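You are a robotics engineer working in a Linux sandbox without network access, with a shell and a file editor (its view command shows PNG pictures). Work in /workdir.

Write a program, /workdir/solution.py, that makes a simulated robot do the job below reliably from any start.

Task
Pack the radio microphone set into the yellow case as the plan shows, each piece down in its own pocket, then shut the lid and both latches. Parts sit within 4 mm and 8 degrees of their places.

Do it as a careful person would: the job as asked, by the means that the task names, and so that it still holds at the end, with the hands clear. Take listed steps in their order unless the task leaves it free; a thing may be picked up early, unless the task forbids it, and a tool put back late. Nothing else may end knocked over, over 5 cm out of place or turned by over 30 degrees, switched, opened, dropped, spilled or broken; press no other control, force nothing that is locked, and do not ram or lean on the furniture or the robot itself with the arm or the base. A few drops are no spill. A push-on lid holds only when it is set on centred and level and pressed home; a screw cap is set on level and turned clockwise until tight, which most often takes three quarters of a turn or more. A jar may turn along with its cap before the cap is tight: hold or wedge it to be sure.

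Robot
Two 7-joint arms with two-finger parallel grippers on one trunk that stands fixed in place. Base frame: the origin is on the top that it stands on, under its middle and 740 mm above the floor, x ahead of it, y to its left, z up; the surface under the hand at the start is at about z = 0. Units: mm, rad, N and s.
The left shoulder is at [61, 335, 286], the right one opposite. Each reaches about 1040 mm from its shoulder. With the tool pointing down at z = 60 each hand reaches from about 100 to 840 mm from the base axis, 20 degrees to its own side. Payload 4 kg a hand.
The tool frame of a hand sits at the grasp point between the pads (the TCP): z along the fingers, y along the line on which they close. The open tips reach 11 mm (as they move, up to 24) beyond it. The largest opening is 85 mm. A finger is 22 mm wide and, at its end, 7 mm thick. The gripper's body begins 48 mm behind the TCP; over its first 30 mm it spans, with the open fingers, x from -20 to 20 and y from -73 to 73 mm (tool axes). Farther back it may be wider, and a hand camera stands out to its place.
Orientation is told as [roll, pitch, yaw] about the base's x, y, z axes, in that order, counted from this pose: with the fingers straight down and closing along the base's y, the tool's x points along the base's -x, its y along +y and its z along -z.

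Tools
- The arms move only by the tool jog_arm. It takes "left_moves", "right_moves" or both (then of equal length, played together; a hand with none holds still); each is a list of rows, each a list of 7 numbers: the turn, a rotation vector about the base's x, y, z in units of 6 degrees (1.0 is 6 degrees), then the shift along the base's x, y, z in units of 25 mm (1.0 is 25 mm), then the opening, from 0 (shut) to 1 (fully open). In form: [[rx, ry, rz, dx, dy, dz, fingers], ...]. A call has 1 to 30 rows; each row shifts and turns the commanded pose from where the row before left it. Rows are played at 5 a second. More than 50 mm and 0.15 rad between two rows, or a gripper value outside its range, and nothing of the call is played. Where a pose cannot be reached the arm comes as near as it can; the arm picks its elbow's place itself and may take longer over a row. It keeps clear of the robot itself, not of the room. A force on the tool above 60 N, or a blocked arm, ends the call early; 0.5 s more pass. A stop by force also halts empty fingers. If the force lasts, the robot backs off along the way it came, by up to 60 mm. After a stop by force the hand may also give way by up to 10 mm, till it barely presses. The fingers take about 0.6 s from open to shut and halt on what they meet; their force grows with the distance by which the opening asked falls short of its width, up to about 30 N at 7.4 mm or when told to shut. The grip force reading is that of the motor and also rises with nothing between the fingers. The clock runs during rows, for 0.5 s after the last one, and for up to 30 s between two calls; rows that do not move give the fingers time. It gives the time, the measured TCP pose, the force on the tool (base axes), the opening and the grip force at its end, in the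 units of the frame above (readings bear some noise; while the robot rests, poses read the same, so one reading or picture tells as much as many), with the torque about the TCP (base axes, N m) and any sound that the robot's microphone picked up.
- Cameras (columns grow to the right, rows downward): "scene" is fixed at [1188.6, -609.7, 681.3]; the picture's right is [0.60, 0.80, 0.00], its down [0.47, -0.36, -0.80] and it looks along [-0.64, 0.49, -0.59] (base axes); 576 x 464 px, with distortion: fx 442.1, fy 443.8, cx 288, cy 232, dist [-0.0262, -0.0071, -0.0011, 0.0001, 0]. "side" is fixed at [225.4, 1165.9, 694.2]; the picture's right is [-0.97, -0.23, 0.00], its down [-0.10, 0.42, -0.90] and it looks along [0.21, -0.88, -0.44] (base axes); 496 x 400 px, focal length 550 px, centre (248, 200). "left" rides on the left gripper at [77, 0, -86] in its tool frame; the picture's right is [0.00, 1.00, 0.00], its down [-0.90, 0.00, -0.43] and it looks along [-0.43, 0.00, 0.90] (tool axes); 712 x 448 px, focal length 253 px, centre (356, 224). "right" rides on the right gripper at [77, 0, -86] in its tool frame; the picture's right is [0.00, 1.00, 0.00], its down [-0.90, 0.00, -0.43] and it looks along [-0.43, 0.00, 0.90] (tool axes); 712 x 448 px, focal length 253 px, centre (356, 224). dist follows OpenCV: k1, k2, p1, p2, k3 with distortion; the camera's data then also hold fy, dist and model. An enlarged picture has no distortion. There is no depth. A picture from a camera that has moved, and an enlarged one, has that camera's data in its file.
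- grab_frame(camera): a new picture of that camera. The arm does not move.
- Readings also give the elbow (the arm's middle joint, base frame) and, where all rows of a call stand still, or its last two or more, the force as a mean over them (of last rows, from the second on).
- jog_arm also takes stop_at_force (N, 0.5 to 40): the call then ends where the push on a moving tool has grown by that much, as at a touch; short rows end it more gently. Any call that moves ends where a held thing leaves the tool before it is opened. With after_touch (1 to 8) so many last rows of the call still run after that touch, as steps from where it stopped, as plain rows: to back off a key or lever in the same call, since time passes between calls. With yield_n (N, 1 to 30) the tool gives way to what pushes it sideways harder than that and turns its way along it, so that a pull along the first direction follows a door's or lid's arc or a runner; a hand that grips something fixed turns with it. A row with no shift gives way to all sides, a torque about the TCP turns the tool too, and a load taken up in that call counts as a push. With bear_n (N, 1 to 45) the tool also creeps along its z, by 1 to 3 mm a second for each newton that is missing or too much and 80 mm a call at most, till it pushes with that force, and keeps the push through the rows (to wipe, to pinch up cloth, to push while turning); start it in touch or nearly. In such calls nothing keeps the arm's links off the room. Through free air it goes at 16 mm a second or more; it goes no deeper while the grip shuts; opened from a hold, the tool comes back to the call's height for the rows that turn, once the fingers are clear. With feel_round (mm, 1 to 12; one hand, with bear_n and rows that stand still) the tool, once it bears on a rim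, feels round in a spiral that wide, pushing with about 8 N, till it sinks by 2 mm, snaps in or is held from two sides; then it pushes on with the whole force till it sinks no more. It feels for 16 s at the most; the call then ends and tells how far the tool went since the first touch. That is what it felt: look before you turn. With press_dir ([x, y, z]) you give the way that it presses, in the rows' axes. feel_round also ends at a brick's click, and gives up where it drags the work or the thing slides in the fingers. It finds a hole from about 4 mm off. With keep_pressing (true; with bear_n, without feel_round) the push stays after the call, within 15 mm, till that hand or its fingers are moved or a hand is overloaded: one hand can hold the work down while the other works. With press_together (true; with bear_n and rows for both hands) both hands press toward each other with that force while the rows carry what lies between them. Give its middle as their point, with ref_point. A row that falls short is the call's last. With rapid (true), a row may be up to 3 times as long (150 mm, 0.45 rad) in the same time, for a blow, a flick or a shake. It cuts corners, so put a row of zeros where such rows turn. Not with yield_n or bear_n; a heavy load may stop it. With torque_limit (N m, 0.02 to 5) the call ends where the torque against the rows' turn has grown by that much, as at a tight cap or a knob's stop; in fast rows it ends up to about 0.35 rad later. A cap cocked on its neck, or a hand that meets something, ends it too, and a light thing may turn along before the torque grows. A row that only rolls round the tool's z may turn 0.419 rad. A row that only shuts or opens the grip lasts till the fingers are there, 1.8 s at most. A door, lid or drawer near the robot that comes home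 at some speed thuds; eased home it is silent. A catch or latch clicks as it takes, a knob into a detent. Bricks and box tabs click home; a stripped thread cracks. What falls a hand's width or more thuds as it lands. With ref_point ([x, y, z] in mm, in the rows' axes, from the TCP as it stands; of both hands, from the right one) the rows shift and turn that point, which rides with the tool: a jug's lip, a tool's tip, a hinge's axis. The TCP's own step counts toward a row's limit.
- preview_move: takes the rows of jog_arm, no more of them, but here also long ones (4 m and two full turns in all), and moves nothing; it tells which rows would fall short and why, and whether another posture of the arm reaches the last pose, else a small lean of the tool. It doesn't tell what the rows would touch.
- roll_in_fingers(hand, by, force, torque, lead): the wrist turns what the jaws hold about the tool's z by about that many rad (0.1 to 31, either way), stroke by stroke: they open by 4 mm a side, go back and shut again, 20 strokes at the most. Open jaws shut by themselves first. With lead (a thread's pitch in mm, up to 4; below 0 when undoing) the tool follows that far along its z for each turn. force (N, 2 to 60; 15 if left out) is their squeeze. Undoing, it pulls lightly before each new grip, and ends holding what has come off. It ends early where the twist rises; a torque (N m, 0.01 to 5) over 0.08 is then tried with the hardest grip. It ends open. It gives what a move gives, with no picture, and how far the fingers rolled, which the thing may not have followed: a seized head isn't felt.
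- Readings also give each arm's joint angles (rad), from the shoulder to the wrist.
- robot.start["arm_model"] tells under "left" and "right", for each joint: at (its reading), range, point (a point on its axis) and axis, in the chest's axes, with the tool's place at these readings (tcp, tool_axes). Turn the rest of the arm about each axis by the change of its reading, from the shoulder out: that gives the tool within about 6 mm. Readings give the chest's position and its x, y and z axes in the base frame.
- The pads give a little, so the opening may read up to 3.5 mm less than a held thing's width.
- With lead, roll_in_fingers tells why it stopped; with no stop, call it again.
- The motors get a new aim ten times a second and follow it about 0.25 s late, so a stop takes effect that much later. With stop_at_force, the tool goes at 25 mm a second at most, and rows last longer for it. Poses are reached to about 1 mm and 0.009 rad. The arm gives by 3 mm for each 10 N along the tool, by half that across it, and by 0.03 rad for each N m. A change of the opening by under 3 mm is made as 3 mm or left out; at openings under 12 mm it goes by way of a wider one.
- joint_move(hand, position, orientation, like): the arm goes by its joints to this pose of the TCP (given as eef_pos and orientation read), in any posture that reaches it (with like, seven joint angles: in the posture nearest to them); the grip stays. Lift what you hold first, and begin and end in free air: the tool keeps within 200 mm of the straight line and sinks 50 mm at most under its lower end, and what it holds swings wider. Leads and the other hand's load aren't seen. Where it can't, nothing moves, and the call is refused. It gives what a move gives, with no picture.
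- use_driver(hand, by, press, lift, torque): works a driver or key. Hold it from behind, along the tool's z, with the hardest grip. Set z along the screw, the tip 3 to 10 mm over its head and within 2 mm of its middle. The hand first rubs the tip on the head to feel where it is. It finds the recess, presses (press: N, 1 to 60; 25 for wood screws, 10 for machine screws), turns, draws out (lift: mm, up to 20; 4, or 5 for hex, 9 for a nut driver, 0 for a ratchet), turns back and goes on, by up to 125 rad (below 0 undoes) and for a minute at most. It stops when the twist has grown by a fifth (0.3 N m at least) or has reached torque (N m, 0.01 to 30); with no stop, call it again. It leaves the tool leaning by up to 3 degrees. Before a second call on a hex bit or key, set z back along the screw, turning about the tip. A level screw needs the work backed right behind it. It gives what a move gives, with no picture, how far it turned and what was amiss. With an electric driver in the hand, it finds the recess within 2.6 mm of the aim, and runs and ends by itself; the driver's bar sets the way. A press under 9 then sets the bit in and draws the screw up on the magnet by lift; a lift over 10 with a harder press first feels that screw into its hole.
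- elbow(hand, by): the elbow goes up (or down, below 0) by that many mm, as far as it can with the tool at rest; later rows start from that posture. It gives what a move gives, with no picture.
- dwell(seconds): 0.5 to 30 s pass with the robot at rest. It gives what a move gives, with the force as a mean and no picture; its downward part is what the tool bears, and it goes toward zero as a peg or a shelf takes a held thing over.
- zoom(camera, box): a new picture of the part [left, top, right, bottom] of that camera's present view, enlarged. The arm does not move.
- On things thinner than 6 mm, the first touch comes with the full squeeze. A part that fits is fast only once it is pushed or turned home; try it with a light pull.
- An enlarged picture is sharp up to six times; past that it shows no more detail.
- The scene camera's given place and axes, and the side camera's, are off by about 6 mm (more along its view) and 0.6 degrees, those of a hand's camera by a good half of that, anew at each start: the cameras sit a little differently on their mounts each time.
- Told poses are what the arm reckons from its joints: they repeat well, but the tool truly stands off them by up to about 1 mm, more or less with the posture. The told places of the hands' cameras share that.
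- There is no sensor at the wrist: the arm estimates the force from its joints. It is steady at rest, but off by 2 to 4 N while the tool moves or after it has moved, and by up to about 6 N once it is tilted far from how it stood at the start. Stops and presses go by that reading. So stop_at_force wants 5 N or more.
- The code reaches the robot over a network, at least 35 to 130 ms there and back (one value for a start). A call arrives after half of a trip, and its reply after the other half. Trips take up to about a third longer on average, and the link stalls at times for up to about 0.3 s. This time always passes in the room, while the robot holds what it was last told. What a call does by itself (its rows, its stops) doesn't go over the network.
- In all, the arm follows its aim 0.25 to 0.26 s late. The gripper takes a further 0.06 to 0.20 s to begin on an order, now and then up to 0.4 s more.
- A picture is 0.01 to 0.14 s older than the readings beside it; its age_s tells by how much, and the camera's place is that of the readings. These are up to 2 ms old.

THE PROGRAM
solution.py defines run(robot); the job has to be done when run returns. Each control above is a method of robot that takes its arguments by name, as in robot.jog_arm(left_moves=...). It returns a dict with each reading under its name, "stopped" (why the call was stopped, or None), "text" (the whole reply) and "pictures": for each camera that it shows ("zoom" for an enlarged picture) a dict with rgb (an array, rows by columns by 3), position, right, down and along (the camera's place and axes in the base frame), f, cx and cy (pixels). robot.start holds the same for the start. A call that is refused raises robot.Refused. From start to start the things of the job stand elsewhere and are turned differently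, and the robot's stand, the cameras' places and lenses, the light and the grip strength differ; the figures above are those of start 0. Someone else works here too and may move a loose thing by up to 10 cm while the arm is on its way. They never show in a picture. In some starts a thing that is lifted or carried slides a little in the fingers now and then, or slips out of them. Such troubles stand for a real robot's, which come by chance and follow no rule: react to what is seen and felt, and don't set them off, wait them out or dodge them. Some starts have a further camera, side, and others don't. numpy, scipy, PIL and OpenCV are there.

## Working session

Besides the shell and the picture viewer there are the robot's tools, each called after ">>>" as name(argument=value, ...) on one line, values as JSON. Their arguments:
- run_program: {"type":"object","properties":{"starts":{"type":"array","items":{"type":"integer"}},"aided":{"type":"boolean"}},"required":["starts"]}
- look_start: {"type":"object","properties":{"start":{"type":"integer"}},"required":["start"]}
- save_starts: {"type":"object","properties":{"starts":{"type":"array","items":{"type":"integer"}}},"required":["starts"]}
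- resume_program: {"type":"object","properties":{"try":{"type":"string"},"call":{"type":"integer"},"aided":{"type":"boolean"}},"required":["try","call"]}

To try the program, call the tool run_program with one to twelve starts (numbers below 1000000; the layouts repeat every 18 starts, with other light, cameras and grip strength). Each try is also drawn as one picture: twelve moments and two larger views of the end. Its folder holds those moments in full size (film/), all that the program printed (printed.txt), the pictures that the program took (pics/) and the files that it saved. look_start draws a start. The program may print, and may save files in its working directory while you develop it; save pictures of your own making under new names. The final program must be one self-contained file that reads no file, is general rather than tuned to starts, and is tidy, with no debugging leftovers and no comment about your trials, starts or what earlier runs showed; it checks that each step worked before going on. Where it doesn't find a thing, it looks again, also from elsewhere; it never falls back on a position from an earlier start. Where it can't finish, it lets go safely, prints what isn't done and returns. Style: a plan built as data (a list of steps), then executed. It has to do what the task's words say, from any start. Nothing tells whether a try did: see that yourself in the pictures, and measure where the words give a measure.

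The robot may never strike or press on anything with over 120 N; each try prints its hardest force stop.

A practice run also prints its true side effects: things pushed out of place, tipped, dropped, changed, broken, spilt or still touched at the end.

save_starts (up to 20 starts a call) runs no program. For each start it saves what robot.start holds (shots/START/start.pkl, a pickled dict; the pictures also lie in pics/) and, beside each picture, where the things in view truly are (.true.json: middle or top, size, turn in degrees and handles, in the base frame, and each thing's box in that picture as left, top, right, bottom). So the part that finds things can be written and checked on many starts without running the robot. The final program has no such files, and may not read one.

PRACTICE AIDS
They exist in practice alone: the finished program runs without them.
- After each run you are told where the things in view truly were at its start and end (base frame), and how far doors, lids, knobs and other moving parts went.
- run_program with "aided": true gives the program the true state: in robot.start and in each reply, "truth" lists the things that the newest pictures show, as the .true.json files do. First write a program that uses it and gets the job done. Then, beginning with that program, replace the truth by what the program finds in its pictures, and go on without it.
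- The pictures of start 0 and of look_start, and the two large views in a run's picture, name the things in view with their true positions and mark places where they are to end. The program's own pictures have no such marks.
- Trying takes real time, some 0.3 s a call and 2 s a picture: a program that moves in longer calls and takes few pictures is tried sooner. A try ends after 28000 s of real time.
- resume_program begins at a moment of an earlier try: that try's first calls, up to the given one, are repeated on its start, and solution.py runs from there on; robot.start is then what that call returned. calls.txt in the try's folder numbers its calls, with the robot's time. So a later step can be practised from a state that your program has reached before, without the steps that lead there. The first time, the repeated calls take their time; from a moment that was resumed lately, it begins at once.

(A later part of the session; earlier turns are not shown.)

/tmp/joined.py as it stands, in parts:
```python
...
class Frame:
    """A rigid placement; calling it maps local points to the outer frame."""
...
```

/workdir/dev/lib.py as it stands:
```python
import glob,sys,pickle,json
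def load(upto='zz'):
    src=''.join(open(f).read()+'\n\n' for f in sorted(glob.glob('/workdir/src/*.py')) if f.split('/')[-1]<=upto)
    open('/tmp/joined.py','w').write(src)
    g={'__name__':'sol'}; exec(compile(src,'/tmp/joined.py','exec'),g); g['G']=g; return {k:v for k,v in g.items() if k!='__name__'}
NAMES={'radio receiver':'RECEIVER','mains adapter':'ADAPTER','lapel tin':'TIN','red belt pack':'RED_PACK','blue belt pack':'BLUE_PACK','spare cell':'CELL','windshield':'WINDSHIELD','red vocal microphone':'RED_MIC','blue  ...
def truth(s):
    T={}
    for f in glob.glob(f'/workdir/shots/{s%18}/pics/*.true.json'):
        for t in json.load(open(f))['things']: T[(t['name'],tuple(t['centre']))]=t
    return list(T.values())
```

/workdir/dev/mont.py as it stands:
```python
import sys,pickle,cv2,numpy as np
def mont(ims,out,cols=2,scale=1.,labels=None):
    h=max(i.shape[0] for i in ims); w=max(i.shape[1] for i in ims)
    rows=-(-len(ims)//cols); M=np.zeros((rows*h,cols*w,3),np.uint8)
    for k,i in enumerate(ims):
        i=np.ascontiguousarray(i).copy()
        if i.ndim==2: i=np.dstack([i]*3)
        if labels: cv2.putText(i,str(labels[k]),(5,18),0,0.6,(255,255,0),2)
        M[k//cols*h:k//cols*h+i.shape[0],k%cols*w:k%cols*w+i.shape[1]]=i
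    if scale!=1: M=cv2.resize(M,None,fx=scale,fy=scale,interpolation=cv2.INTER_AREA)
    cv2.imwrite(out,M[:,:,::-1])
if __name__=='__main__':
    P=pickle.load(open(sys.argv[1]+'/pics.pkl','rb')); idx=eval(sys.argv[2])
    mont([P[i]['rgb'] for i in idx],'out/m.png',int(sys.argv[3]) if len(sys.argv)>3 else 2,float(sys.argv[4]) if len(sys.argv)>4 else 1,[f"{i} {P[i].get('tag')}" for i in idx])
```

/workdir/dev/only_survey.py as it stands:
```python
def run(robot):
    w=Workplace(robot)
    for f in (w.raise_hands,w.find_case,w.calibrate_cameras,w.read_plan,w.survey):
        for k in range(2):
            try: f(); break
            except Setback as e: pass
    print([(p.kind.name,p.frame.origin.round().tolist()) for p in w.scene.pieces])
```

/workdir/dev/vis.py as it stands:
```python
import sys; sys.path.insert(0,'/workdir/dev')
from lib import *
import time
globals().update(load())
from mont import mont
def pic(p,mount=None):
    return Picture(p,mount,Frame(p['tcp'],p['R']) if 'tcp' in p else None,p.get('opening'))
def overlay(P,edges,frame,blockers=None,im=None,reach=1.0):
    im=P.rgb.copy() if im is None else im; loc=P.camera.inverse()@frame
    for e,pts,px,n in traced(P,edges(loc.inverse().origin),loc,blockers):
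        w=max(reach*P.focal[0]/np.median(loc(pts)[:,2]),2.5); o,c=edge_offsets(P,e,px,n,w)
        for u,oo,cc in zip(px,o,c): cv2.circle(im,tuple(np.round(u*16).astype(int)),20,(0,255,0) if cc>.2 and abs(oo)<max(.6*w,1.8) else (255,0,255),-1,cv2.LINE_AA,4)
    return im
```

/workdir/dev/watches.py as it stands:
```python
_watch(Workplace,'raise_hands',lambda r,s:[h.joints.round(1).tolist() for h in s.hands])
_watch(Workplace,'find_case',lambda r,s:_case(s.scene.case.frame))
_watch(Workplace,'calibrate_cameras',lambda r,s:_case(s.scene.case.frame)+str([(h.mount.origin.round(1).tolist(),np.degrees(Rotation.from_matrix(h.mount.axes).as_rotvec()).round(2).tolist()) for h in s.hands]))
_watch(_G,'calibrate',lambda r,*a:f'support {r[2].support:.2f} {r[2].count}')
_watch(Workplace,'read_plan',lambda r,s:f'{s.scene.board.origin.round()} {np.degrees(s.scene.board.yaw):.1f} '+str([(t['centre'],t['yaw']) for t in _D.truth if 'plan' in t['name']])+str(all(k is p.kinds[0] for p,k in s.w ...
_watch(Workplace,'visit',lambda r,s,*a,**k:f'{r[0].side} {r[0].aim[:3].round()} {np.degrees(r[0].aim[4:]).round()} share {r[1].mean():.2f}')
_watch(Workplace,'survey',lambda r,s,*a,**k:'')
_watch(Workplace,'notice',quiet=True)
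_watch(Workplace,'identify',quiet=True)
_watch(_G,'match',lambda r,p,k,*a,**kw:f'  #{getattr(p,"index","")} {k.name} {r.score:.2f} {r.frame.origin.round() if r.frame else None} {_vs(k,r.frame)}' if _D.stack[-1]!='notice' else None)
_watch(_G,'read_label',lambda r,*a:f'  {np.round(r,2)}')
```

>>> run_program(starts=[0,12], aided=true)

```text
start 0: the program ran to its end; ended at 180 s after 71 calls; force stops 0; side effects: none; picture: runs/010_start0/film.png
truly, at the start (base frame, mm): yellow case middle [400.0, -103.0, 31.0], turned 127.0 degrees; radio receiver middle [580.0, -452.0, 32.0], turned 132.0 degrees; mains adapter middle [127.0, 70.0, 28.0], turned 66.0 degrees; lapel tin middle [161.0, -148.0, 26.0], turned 93.0 degrees; red belt pack middle [420.0, 153.0, 33.0], turned 131.0 degrees; blue belt pack middle [654.0, -235.0, 33.0], turned 28.0 degrees; spare cell middle [858.0, -301.0, 29.0], turned 42.0 degrees; spare cell middle [286.0, 151.0, 29.0], turned 6.0 degrees; windshield middle [531.0, -335.0, 30.0], turned -28.0 degrees; windshield middle [234.0, 108.0, 30.0], turned 117.0 degrees; red vocal microphone middle [748.0, -190.0, 19.0], turned -42.0 degrees; blue vocal microphone middle [309.0, 256.0, 19.0], turned 135.0 degrees; yellow case lid middle [254.0, -213.0, 183.0], turned to 100.0 degrees (shut 0.0, open 100.0); yellow case right latch middle [476.0, 78.0, 23.0], turned to 70.0 degrees (shut 0.0, open 70.0); yellow case left latch middle [595.0, -82.0, 23.0], turned to 70.0 degrees (shut 0.0, open 70.0); packing plan middle [452.0, -555.0, 133.0], turned 135.0 degrees
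truly, at the end (base frame, mm): yellow case middle [400.0, -103.0, 31.0], turned 127.0 degrees; radio receiver middle [580.0, -452.0, 32.0], turned 132.0 degrees; mains adapter middle [127.0, 70.0, 28.0], turned 66.0 degrees; lapel tin middle [161.0, -148.0, 26.0], turned 93.0 degrees; red belt pack middle [420.0, 153.0, 33.0], turned 131.0 degrees; blue belt pack middle [654.0, -235.0, 33.0], turned 28.0 degrees; spare cell middle [858.0, -301.0, 29.0], turned 42.0 degrees; spare cell middle [286.0, 151.0, 29.0], turned 6.0 degrees; windshield middle [531.0, -335.0, 30.0], turned -28.0 degrees; windshield middle [234.0, 108.0, 30.0], turned 117.0 degrees; red vocal microphone middle [748.0, -190.0, 19.0], turned -42.0 degrees; blue vocal microphone middle [309.0, 256.0, 19.0], turned 135.0 degrees; yellow case left latch middle [595.0, -82.0, 23.0], turned to 70.0 degrees (shut 0.0, open 70.0); packing plan middle [452.0, -555.0, 133.0], turned 135.0 degrees; yellow case lid middle [254.0, -213.0, 183.0], turned to 100.0 degrees (shut 0.0, open 100.0); yellow case right latch middle [476.0, 78.0, 23.0], turned to 70.0 degrees (shut 0.0, open 70.0)
truly, parts that move: yellow case lid turns from 0 (shut) to 100 (open) degrees: 100 at the start, 100 to 100 on the way, 100 at the end; yellow case right latch turns from 0 (shut) to 70 (open) degrees: 70 at the start, 70 to 70 on the way, 70 at the end; yellow case left latch turns from 0 (shut) to 70 (open) degrees: 70 at the start, 70 to 70 on the way, 70 at the end
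15 -0.16] 
[54 132s] match   #24 lapel tin 0.16 [1204.  141.   26.] err [1043.3  289.3    0. ] -94.3 tilt 0 
[54 132s] match   #24 receiver 0.31 [1227.  146.   32.] err [647.2 598.1  -0. ] 3.7 tilt 0 
[54 132s] read_label   [-0.19 -0.13] 
[55 132s] match   #25 lapel tin 0.15 [1202.  190.   26.] err [1041.2  338.3    0. ] -81.0 tilt 0 
[55 132s] match   #25 receiver 0.48 [1176.  196.   32.] err [596.3 648.1  -0. ] 3.5 tilt 0 
[55 132s] read_label   [-0.09  0.01] 
[56 132s] match   #26 lapel tin 0.09 [889. 394.  26.] err [727.6 541.8   0. ] -94.6 tilt 0 
[56 132s] match   #26 receiver 0.22 [881. 394.  32.] err [301.3 846.2  -0. ] -49.4 tilt 0 
[56 132s] read_label   [0.07 0.14] 
[57 132s] match   #27 lapel tin 0.16 [601. 583.  26.] err [439.7 731.4  -0. ] 27.7 tilt 0 
[57 132s] match   #27 receiver 0.28 [593. 582.  32.] err [  12.8 1033.6   -0. ] -12.6 tilt 0 
[57 132s] read_label   [-0.17 -0.18] 
[58 132s] match   #28 lapel tin 0.39 [1286.  234.   26.] err [1125.2  382.3   -0. ] -9.1 tilt 0 
[58 132s] match   #28 receiver 0.71 [1295.  244.   32.] err [715.4 695.8  -0. ] 3.8 tilt 0 
[58 132s] read_label   [0.09 0.02] 
[59 132s] match   #29 lapel tin 0.24 [ 679. -103.   26.] err [517.8  44.8   0. ] -31.9 tilt 0 
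[59 132s] read_label   [-0.   -0.03] 
[62 167s] visit right [ 161. -283.  311.] [23. 28.] share 0.19 
[64 167s] match   #31 lapel tin 0.15 [-78. -81.  26.] err [-239.3   67.    -0. ] -56.0 tilt 0 
[64 167s] read_label   [0. 0.] 
[65 167s] match   #32 lapel tin 0.67 [ 162. -149.   26.] err [ 1.2 -0.8  0. ] 0.3 tilt 0 
[65 167s] read_label   [-0.09 -0.01] 
[67 178s] visit right [ 690. -247.  239.] [ 18. 125.] share 0.16 
[69 178s] match   #34 blue belt pack 0.93 [ 655. -235.   33.] err [ 1.2 -0.  -0. ] -0.2 tilt 0 
[69 178s] read_label   [0.93 0.16] 
[70 178s] match   #35 spare cell 0.84 [ 859. -300.   29.] err [ 1.2  0.7 -0. ] -0.6 tilt 0 
[70 178s] read_label   [0.9  0.38] 
[71 178s] match   #36 windshield 0.89 [ 531. -336.   30.] err [ 0.4 -1.2 -0. ] 26.7 tilt 0 
[71 178s] survey  cpu 20.2
[('red microphone', [750.0, -190.0, 19.0]), ('red belt pack', [421.0, 151.0, 33.0]), ('blue microphone', [310.0, 254.0, 19.0]), ('spare cell', [288.0, 149.0, 29.0]), ('windshield', [235.0, 105.0, 30.0]), ('mains adapter', [390.0, 43.0, 28.0]), ('receiver', [1295.0, 244.0, 32.0]), ('lapel tin', [162.0, -149.0, 26.0]), ('blue belt pack', [655.0, -235.0, 33.0]), ('spare cell', [859.0, -300.0, 29.0]), ('windshield', [531.0, -336.0, 30.0])]
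[71 178s] END cpu 24 pics 37

start 12: the program ran to its end; ended at 138 s after 63 calls; force stops 0; side effects: none; picture: runs/010_start12/film.png
truly, at the start (base frame, mm): yellow case middle [444.0, -121.0, 31.0], turned 134.0 degrees; radio receiver middle [582.0, -346.0, 32.0], turned 36.0 degrees; mains adapter middle [159.0, -90.0, 28.0], turned 75.0 degrees; lapel tin middle [209.0, 186.0, 26.0], turned 121.0 degrees; red belt pack middle [200.0, 10.0, 33.0], turned -88.0 degrees; blue belt pack middle [661.0, -402.0, 33.0], turned -59.0 degrees; spare cell middle [779.0, -394.0, 29.0], turned -69.0 degrees; spare cell middle [448.0, 118.0, 29.0], turned 107.0 degrees; windshield middle [642.0, -217.0, 30.0], turned 26.0 degrees; windshield middle [246.0, 77.0, 30.0], turned 12.0 degrees; red vocal microphone middle [794.0, -238.0, 19.0], turned -52.0 degrees; blue vocal microphone middle [324.0, 232.0, 19.0], turned 129.0 degrees; yellow case lid middle [313.0, -248.0, 183.0], turned to 100.0 degrees (shut 0.0, open 100.0); yellow case right latch middle [495.0, 69.0, 23.0], turned to 70.0 degrees (shut 0.0, open 70.0); packing plan middle [513.0, -610.0, 133.0], turned 125.0 degrees; yellow case left latch middle [634.0, -74.0, 23.0], turned to 70.0 degrees (shut 0.0, open 70.0)
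truly, at the end (base frame, mm): yellow case middle [444.0, -121.0, 31.0], turned 134.0 degrees; radio receiver middle [582.0, -346.0, 32.0], turned 36.0 degrees; mains adapter middle [159.0, -90.0, 28.0], turned 75.0 degrees; lapel tin middle [209.0, 186.0, 26.0], turned 121.0 degrees; red belt pack middle [200.0, 10.0, 33.0], turned -88.0 degrees; blue belt pack middle [661.0, -402.0, 33.0], turned -59.0 degrees; spare cell middle [779.0, -394.0, 29.0], turned -69.0 degrees; spare cell middle [448.0, 118.0, 29.0], turned 107.0 degrees; windshield middle [642.0, -217.0, 30.0], turned 26.0 degrees; windshield middle [246.0, 77.0, 30.0], turned 12.0 degrees; red vocal microphone middle [794.0, -238.0, 19.0], turned -52.0 degrees; blue vocal microphone middle [324.0, 232.0, 19.0], turned 129.0 degrees; yellow case left latch middle [634.0, -74.0, 23.0], turned to 70.0 degrees (shut 0.0, open 70.0); yellow case lid middle [313.0, -248.0, 183.0], turned to 100.0 degrees (shut 0.0, open 100.0); packing plan middle [513.0, -610.0, 133.0], turned 125.0 degrees
truly, parts that move: yellow case lid turns from 0 (shut) to 100 (open) degrees: 100 at the start, 100 to 100 on the way, 100 at the end; yellow case right latch turns from 0 (shut) to 70 (open) degrees: 70 at the start, 70 to 70 on the way, 70 at the end; yellow case left latch turns from 0 (shut) to 70 (open) degrees: 70 at the start, 70 to 70 on the way, 70 at the end
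 [-0.1 -1.  -0. ] 2.3 tilt 0 
[44 114s] read_label   [0.9  0.39] 
[45 114s] match   #15 windshield 0.70 [ 644. -216.   30.] err [ 1.7  0.7 -0. ] -32.5 tilt 0 
[46 114s] match   #16 windshield 0.89 [247.  75.  30.] err [ 0.6 -2.4 -0. ] -8.9 tilt 0 
[47 114s] match   #17 lapel tin 0.79 [209. 183.  26.] err [-0.4 -3.1  0. ] 0.2 tilt 0 
[47 114s] read_label   [ 0.94 -0.22] 
[48 114s] match   #18 receiver 0.31 [ 653. -116.   32.] err [ 71.  229.6  -0. ] 8.5 tilt 0 
[48 114s] match   #18 mains adapter 0.24 [ 652. -111.   28.] err [493.5 -21.3   0. ] 36.7 tilt 0 
[48 114s] read_label   [-0.06 -0.12] 
[49 114s] match   #19 receiver 0.25 [ 171. -105.   32.] err [-411.2  241.4    0. ] 39.2 tilt 0 
[49 114s] match   #19 mains adapter 0.85 [163. -93.  28.] err [ 3.7 -2.9 -0. ] 0.3 tilt 0 
[49 114s] read_label   [ 0.85 -0.27] 
[50 114s] match   #20 receiver 0.28 [238. -32.  32.] err [-343.6  314.4   -0. ] 89.4 tilt 0 
[50 114s] read_label   [0.17 0.18] 
[51 114s] match   #21 receiver 0.23 [318.  45.  32.] err [-263.8  390.5   -0. ] 118.6 tilt 0 
[51 114s] read_label   [-0.18 -0.08] 
[52 114s] match   #22 receiver 0.21 [244. 124.  32.] err [-338.4  470.3   -0. ] 78.7 tilt 0 
[52 114s] read_label   [-0.11  0.09] 
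[53 114s] match   #23 receiver 0.31 [273. 210.  32.] err [-309.5  555.8   -0. ] -2.3 tilt 0 
[53 114s] read_label   [-0.06  0.05] 
[54 114s] match   #24 receiver 0.34 [-17. 285.  32.] err [-598.7  631.5    0. ] 119.9 tilt 0 
[54 114s] read_label   [-0.16 -0.18] 
[55 114s] match   #25 receiver 0.71 [1220.  285.   32.] err [637.7 630.9   0. ] 99.1 tilt 0 
[55 114s] read_label   [-0.2  -0.12] 
[58 132s] visit right [ 223. -445.  395.] [  3. 204.] share 0.16 
[60 137s] visit right [ 701. -283.  310.] [ 18. 121.] share 0.18 
[62 137s] match   #28 blue belt pack 0.92 [ 663. -402.   33.] err [ 1.7 -0.3 -0. ] -179.5 tilt 0 
[62 137s] read_label   [0.15 0.93] 
[63 137s] match   #29 spare cell 0.83 [ 780. -393.   29.] err [ 1.4  0.6 -0. ] -179.2 tilt 0 
[63 137s] read_label   [0.41 0.93] 
[63 137s] survey  cpu 8.1
[('red microphone', [769.0, -203.0, 19.0]), ('red belt pack', [202.0, 7.0, 33.0]), ('blue microphone', [323.0, 230.0, 19.0]), ('spare cell', [448.0, 117.0, 29.0]), ('windshield', [644.0, -216.0, 30.0]), ('windshield', [247.0, 75.0, 30.0]), ('lapel tin', [209.0, 183.0, 26.0]), ('mains adapter', [163.0, -93.0, 28.0]), ('receiver', [1220.0, 285.0, 32.0]), ('blue belt pack', [663.0, -402.0, 33.0]), ('spare cell', [780.0, -393.0, 29.0])]
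[63 137s] END cpu 12 pics 30
```

```bash
cd /workdir && sed -i "s|^def _log(\*a).*|_LOG=open('log.txt','w')\ndef _log(*a): print(f'[{_D.calls} {_D.t:.0f}s]',*a,flush=True,file=_LOG)|" dev/debug.py && sed -i 's/    print(\[(p.kind/    _log([(p.kind/' dev/only_survey.py && for s in 0 12; do head -24 runs/010_start$s/printed.txt | cut -c1-220; done
cat >> dev/vis.py <<'EOF'
def pics(run):
    import glob
    D=pickle.load(open(glob.glob(f'/workdir/runs/{run}')[0]+'/pics.pkl','rb'))
    for d in D: d['rgb']=cv2.imdecode(d['jpg'],1)
    return D
def mpic(d): return pic(d,Frame(*d['mount']))
EOF
cat > dev/show.py <<'EOF'
from vis import *
D=pics(sys.argv[1]); idx=eval(sys.argv[2])
mont([D[i]['rgb'] for i in idx],'/workdir/out/m.png',int(sys.argv[3]) if len(sys.argv)>3 else 3,float(sys.argv[4]) if len(sys.argv)>4 else .7,[f"{i} {D[i]['cam'][0]} {D[i]['tag']}" for i in idx])
EOF
python dev/show.py 010_start12 "range(12)"
```

```text
[8 24s] raise_hands [[-0.9, 0.1, 0.1, 1.6, -0.0, 1.5, 0.0], [-0.8, 0.0, 0.1, 1.6, -0.0, 1.5, 0.0]] 
[11 29s] visit right [ 328. -146.  386.] [ 14. 204.] share 0.98 
[12 29s] find_case case [ 399.3 -104.6] 126.82 err [-0.7 -1.6] -0.2 cpu 1.7
[14 40s] visit right [427. -62. 262.] [ -4. 402.] share 0.68 
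[17 52s] visit right [419. -97. 177.] [ 15. 158.] share 0.91 
[19 57s] visit right [383. -94. 179.] [  6. 268.] share 0.92 
[24 74s] visit left [ 410. -137.  266.] [ -13. -276.] share 0.64 
[26 81s] visit left [320. -91. 195.] [   4. -142.] share 0.93 
[29 92s] visit left [ 378. -158.  164.] [   3. -367.] share 0.91 
[30 92s] calibrate support 0.84 3624 
[30 92s] calibrate_cameras case [ 400.3 -104.2] 126.94 err [ 0.3 -1.2] -0.1[([-0.1, -1.0, -4.1], [0.04, -0.35, -0.16]), ([0.4, 2.1, 0.9], [0.55, 0.03, -0.02])] 
[35 118s] visit right [ 559. -498.  370.] [ -9. 252.] share 0.95 
[36 118s] read_plan [ 455. -555.    0.] 135.1 [([452.0, -555.0, 133.0], 135.0)]True 
[39 132s] visit left [605. 198. 324.] [  15. -295.] share 0.23 
[41 132s] match   #11 red belt pack 0.42 [ 750. -191.   33.] err [ 330.4 -344.     0. ] 6.5 tilt 0 
[41 132s] match   #11 red microphone 0.86 [ 750. -190.   19.] err [ 1.7 -0.1 -0. ] 0.2 tilt 2 
[42 132s] match   #12 red belt pack 0.93 [421. 151.  33.] err [ 1.1 -2.2 -0. ] 1.3 tilt 0 
[42 132s] read_label   [0.59 0.14] 
[43 132s] match   #13 blue belt pack 0.21 [319. 258.  33.] err [-335.  493.   -0.] 108.3 tilt 0 
[43 132s] match   #13 blue microphone 0.91 [310. 254.  19.] err [ 1. -2. -0.] 0.4 tilt 2 
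[44 132s] match   #14 spare cell 0.77 [288. 149.  29.] err [ 1.8 -2.3 -0. ] -0.3 tilt 0 
[44 132s] read_label   [0.91 0.38] 
[45 132s] match   #15 windshield 0.89 [235. 105.  30.] err [ 0.7 -2.5 -0. ] -114.1 tilt 0 
[46 132s] match   #16 lapel tin 0.31 [1294.  223.   26.] err [1133.2  370.8   -0. ] -56.1 tilt 0 
[8 22s] raise_hands [[-0.8, 0.1, 0.1, 1.6, -0.0, 1.5, 0.0], [-1.0, 0.1, -0.1, 1.6, 0.0, 1.5, 0.0]] 
[11 28s] visit right [ 362. -175.  386.] [ 14. 204.] share 0.97 
[12 28s] find_case case [ 448.3 -115.5] 133.97 err [4.3 5.5] -0.0 cpu 1.9
[14 38s] visit right [465. -68. 262.] [ -4. 402.] share 0.68 
[16 44s] visit right [ 480. -130.  173.] [ 18. 290.] share 0.89 
[19 51s] visit right [ 435. -119.  179.] [ 14. 147.] share 0.94 
[24 68s] visit left [391. -57. 257.] [  -8. -283.] share 0.59 
[27 77s] visit left [ 467. -129.  172.] [ 13. -90.] share 0.97 
[29 81s] visit left [ 379. -114.  152.] [   5. -174.] share 0.91 
[30 81s] calibrate support 0.84 3490 
[30 81s] calibrate_cameras case [ 444.7 -120.7] 134.76 err [0.7 0.3] 0.8[([4.0, 0.8, 1.5], [-0.22, 0.43, -0.7]), ([0.0, -1.8, 9.4], [-0.12, 0.69, -0.33])] 
[34 98s] visit right [ 679. -429.  364.] [-22. 285.] share 0.82 
[35 98s] read_plan [ 515. -610.    0.] 125.7 [([513.0, -610.0, 133.0], 125.0)]True 
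[39 114s] visit left [587.  91. 353.] [  14. -275.] share 0.21 
[41 114s] match   #11 red belt pack 0.54 [ 773. -207.   33.] err [ 572.8 -216.6    0. ] -136.4 tilt 0 
[41 114s] match   #11 red microphone 0.84 [ 769. -203.   19.] err [-24.5  34.9  -0. ] 179.6 tilt 2 
[42 114s] match   #12 red belt pack 0.91 [202.   7.  33.] err [ 2.5 -3.4 -0. ] -179.2 tilt 0 
[42 114s] read_label   [0.15 0.59] 
[43 114s] match   #13 blue microphone 0.89 [323. 230.  19.] err [-0.7 -2.3  0. ] 0.2 tilt 2 
[43 114s] match   #13 blue belt pack 0.28 [328. 229.  33.] err [-332.7  630.6   -0. ] -177.0 tilt 0 
[44 114s] match   #14 spare cell 0.85 [448. 117.  29.] err [-0.1 -1.  -0. ] 2.3 tilt 0 
[44 114s] read_label   [0.9  0.39] 
[45 114s] match   #15 windshield 0.70 [ 644. -216.   30.] err [ 1.7  0.7 -0. ] -32.5 tilt 0 
[46 114s] match   #16 windshield 0.89 [247.  75.  30.] err [ 0.6 -2.4 -0. ] -8.9 tilt 0 
```

View /workdir/out/m.png

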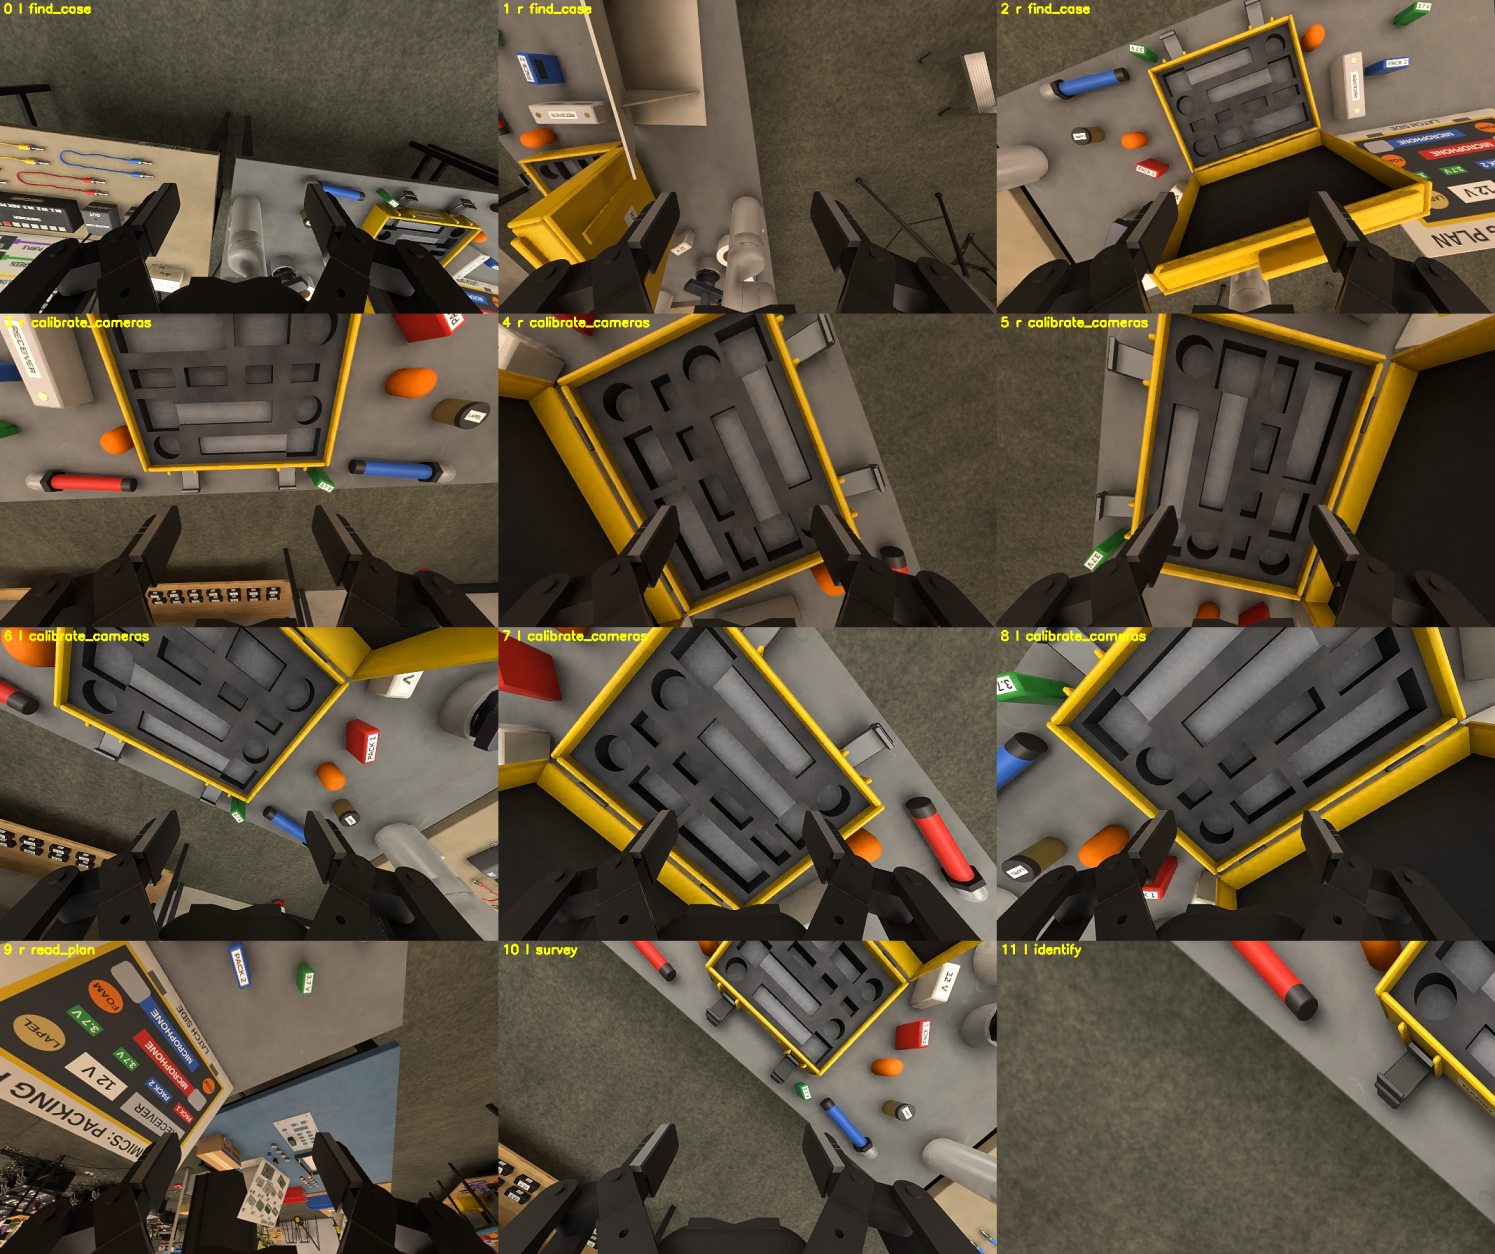

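```bash
cd /workdir && grep -E "adapter 0.[5-9]" runs/010_start0/printed.txt | cut -c1-150; python dev/show.py 010_start0 "[10,12,18,19,30,32]"
```

```text
[48 132s] match   #18 mains adapter 0.68 [390.  43.  28.] err [263.5 -26.9   0. ] 60.8 tilt 0 
```

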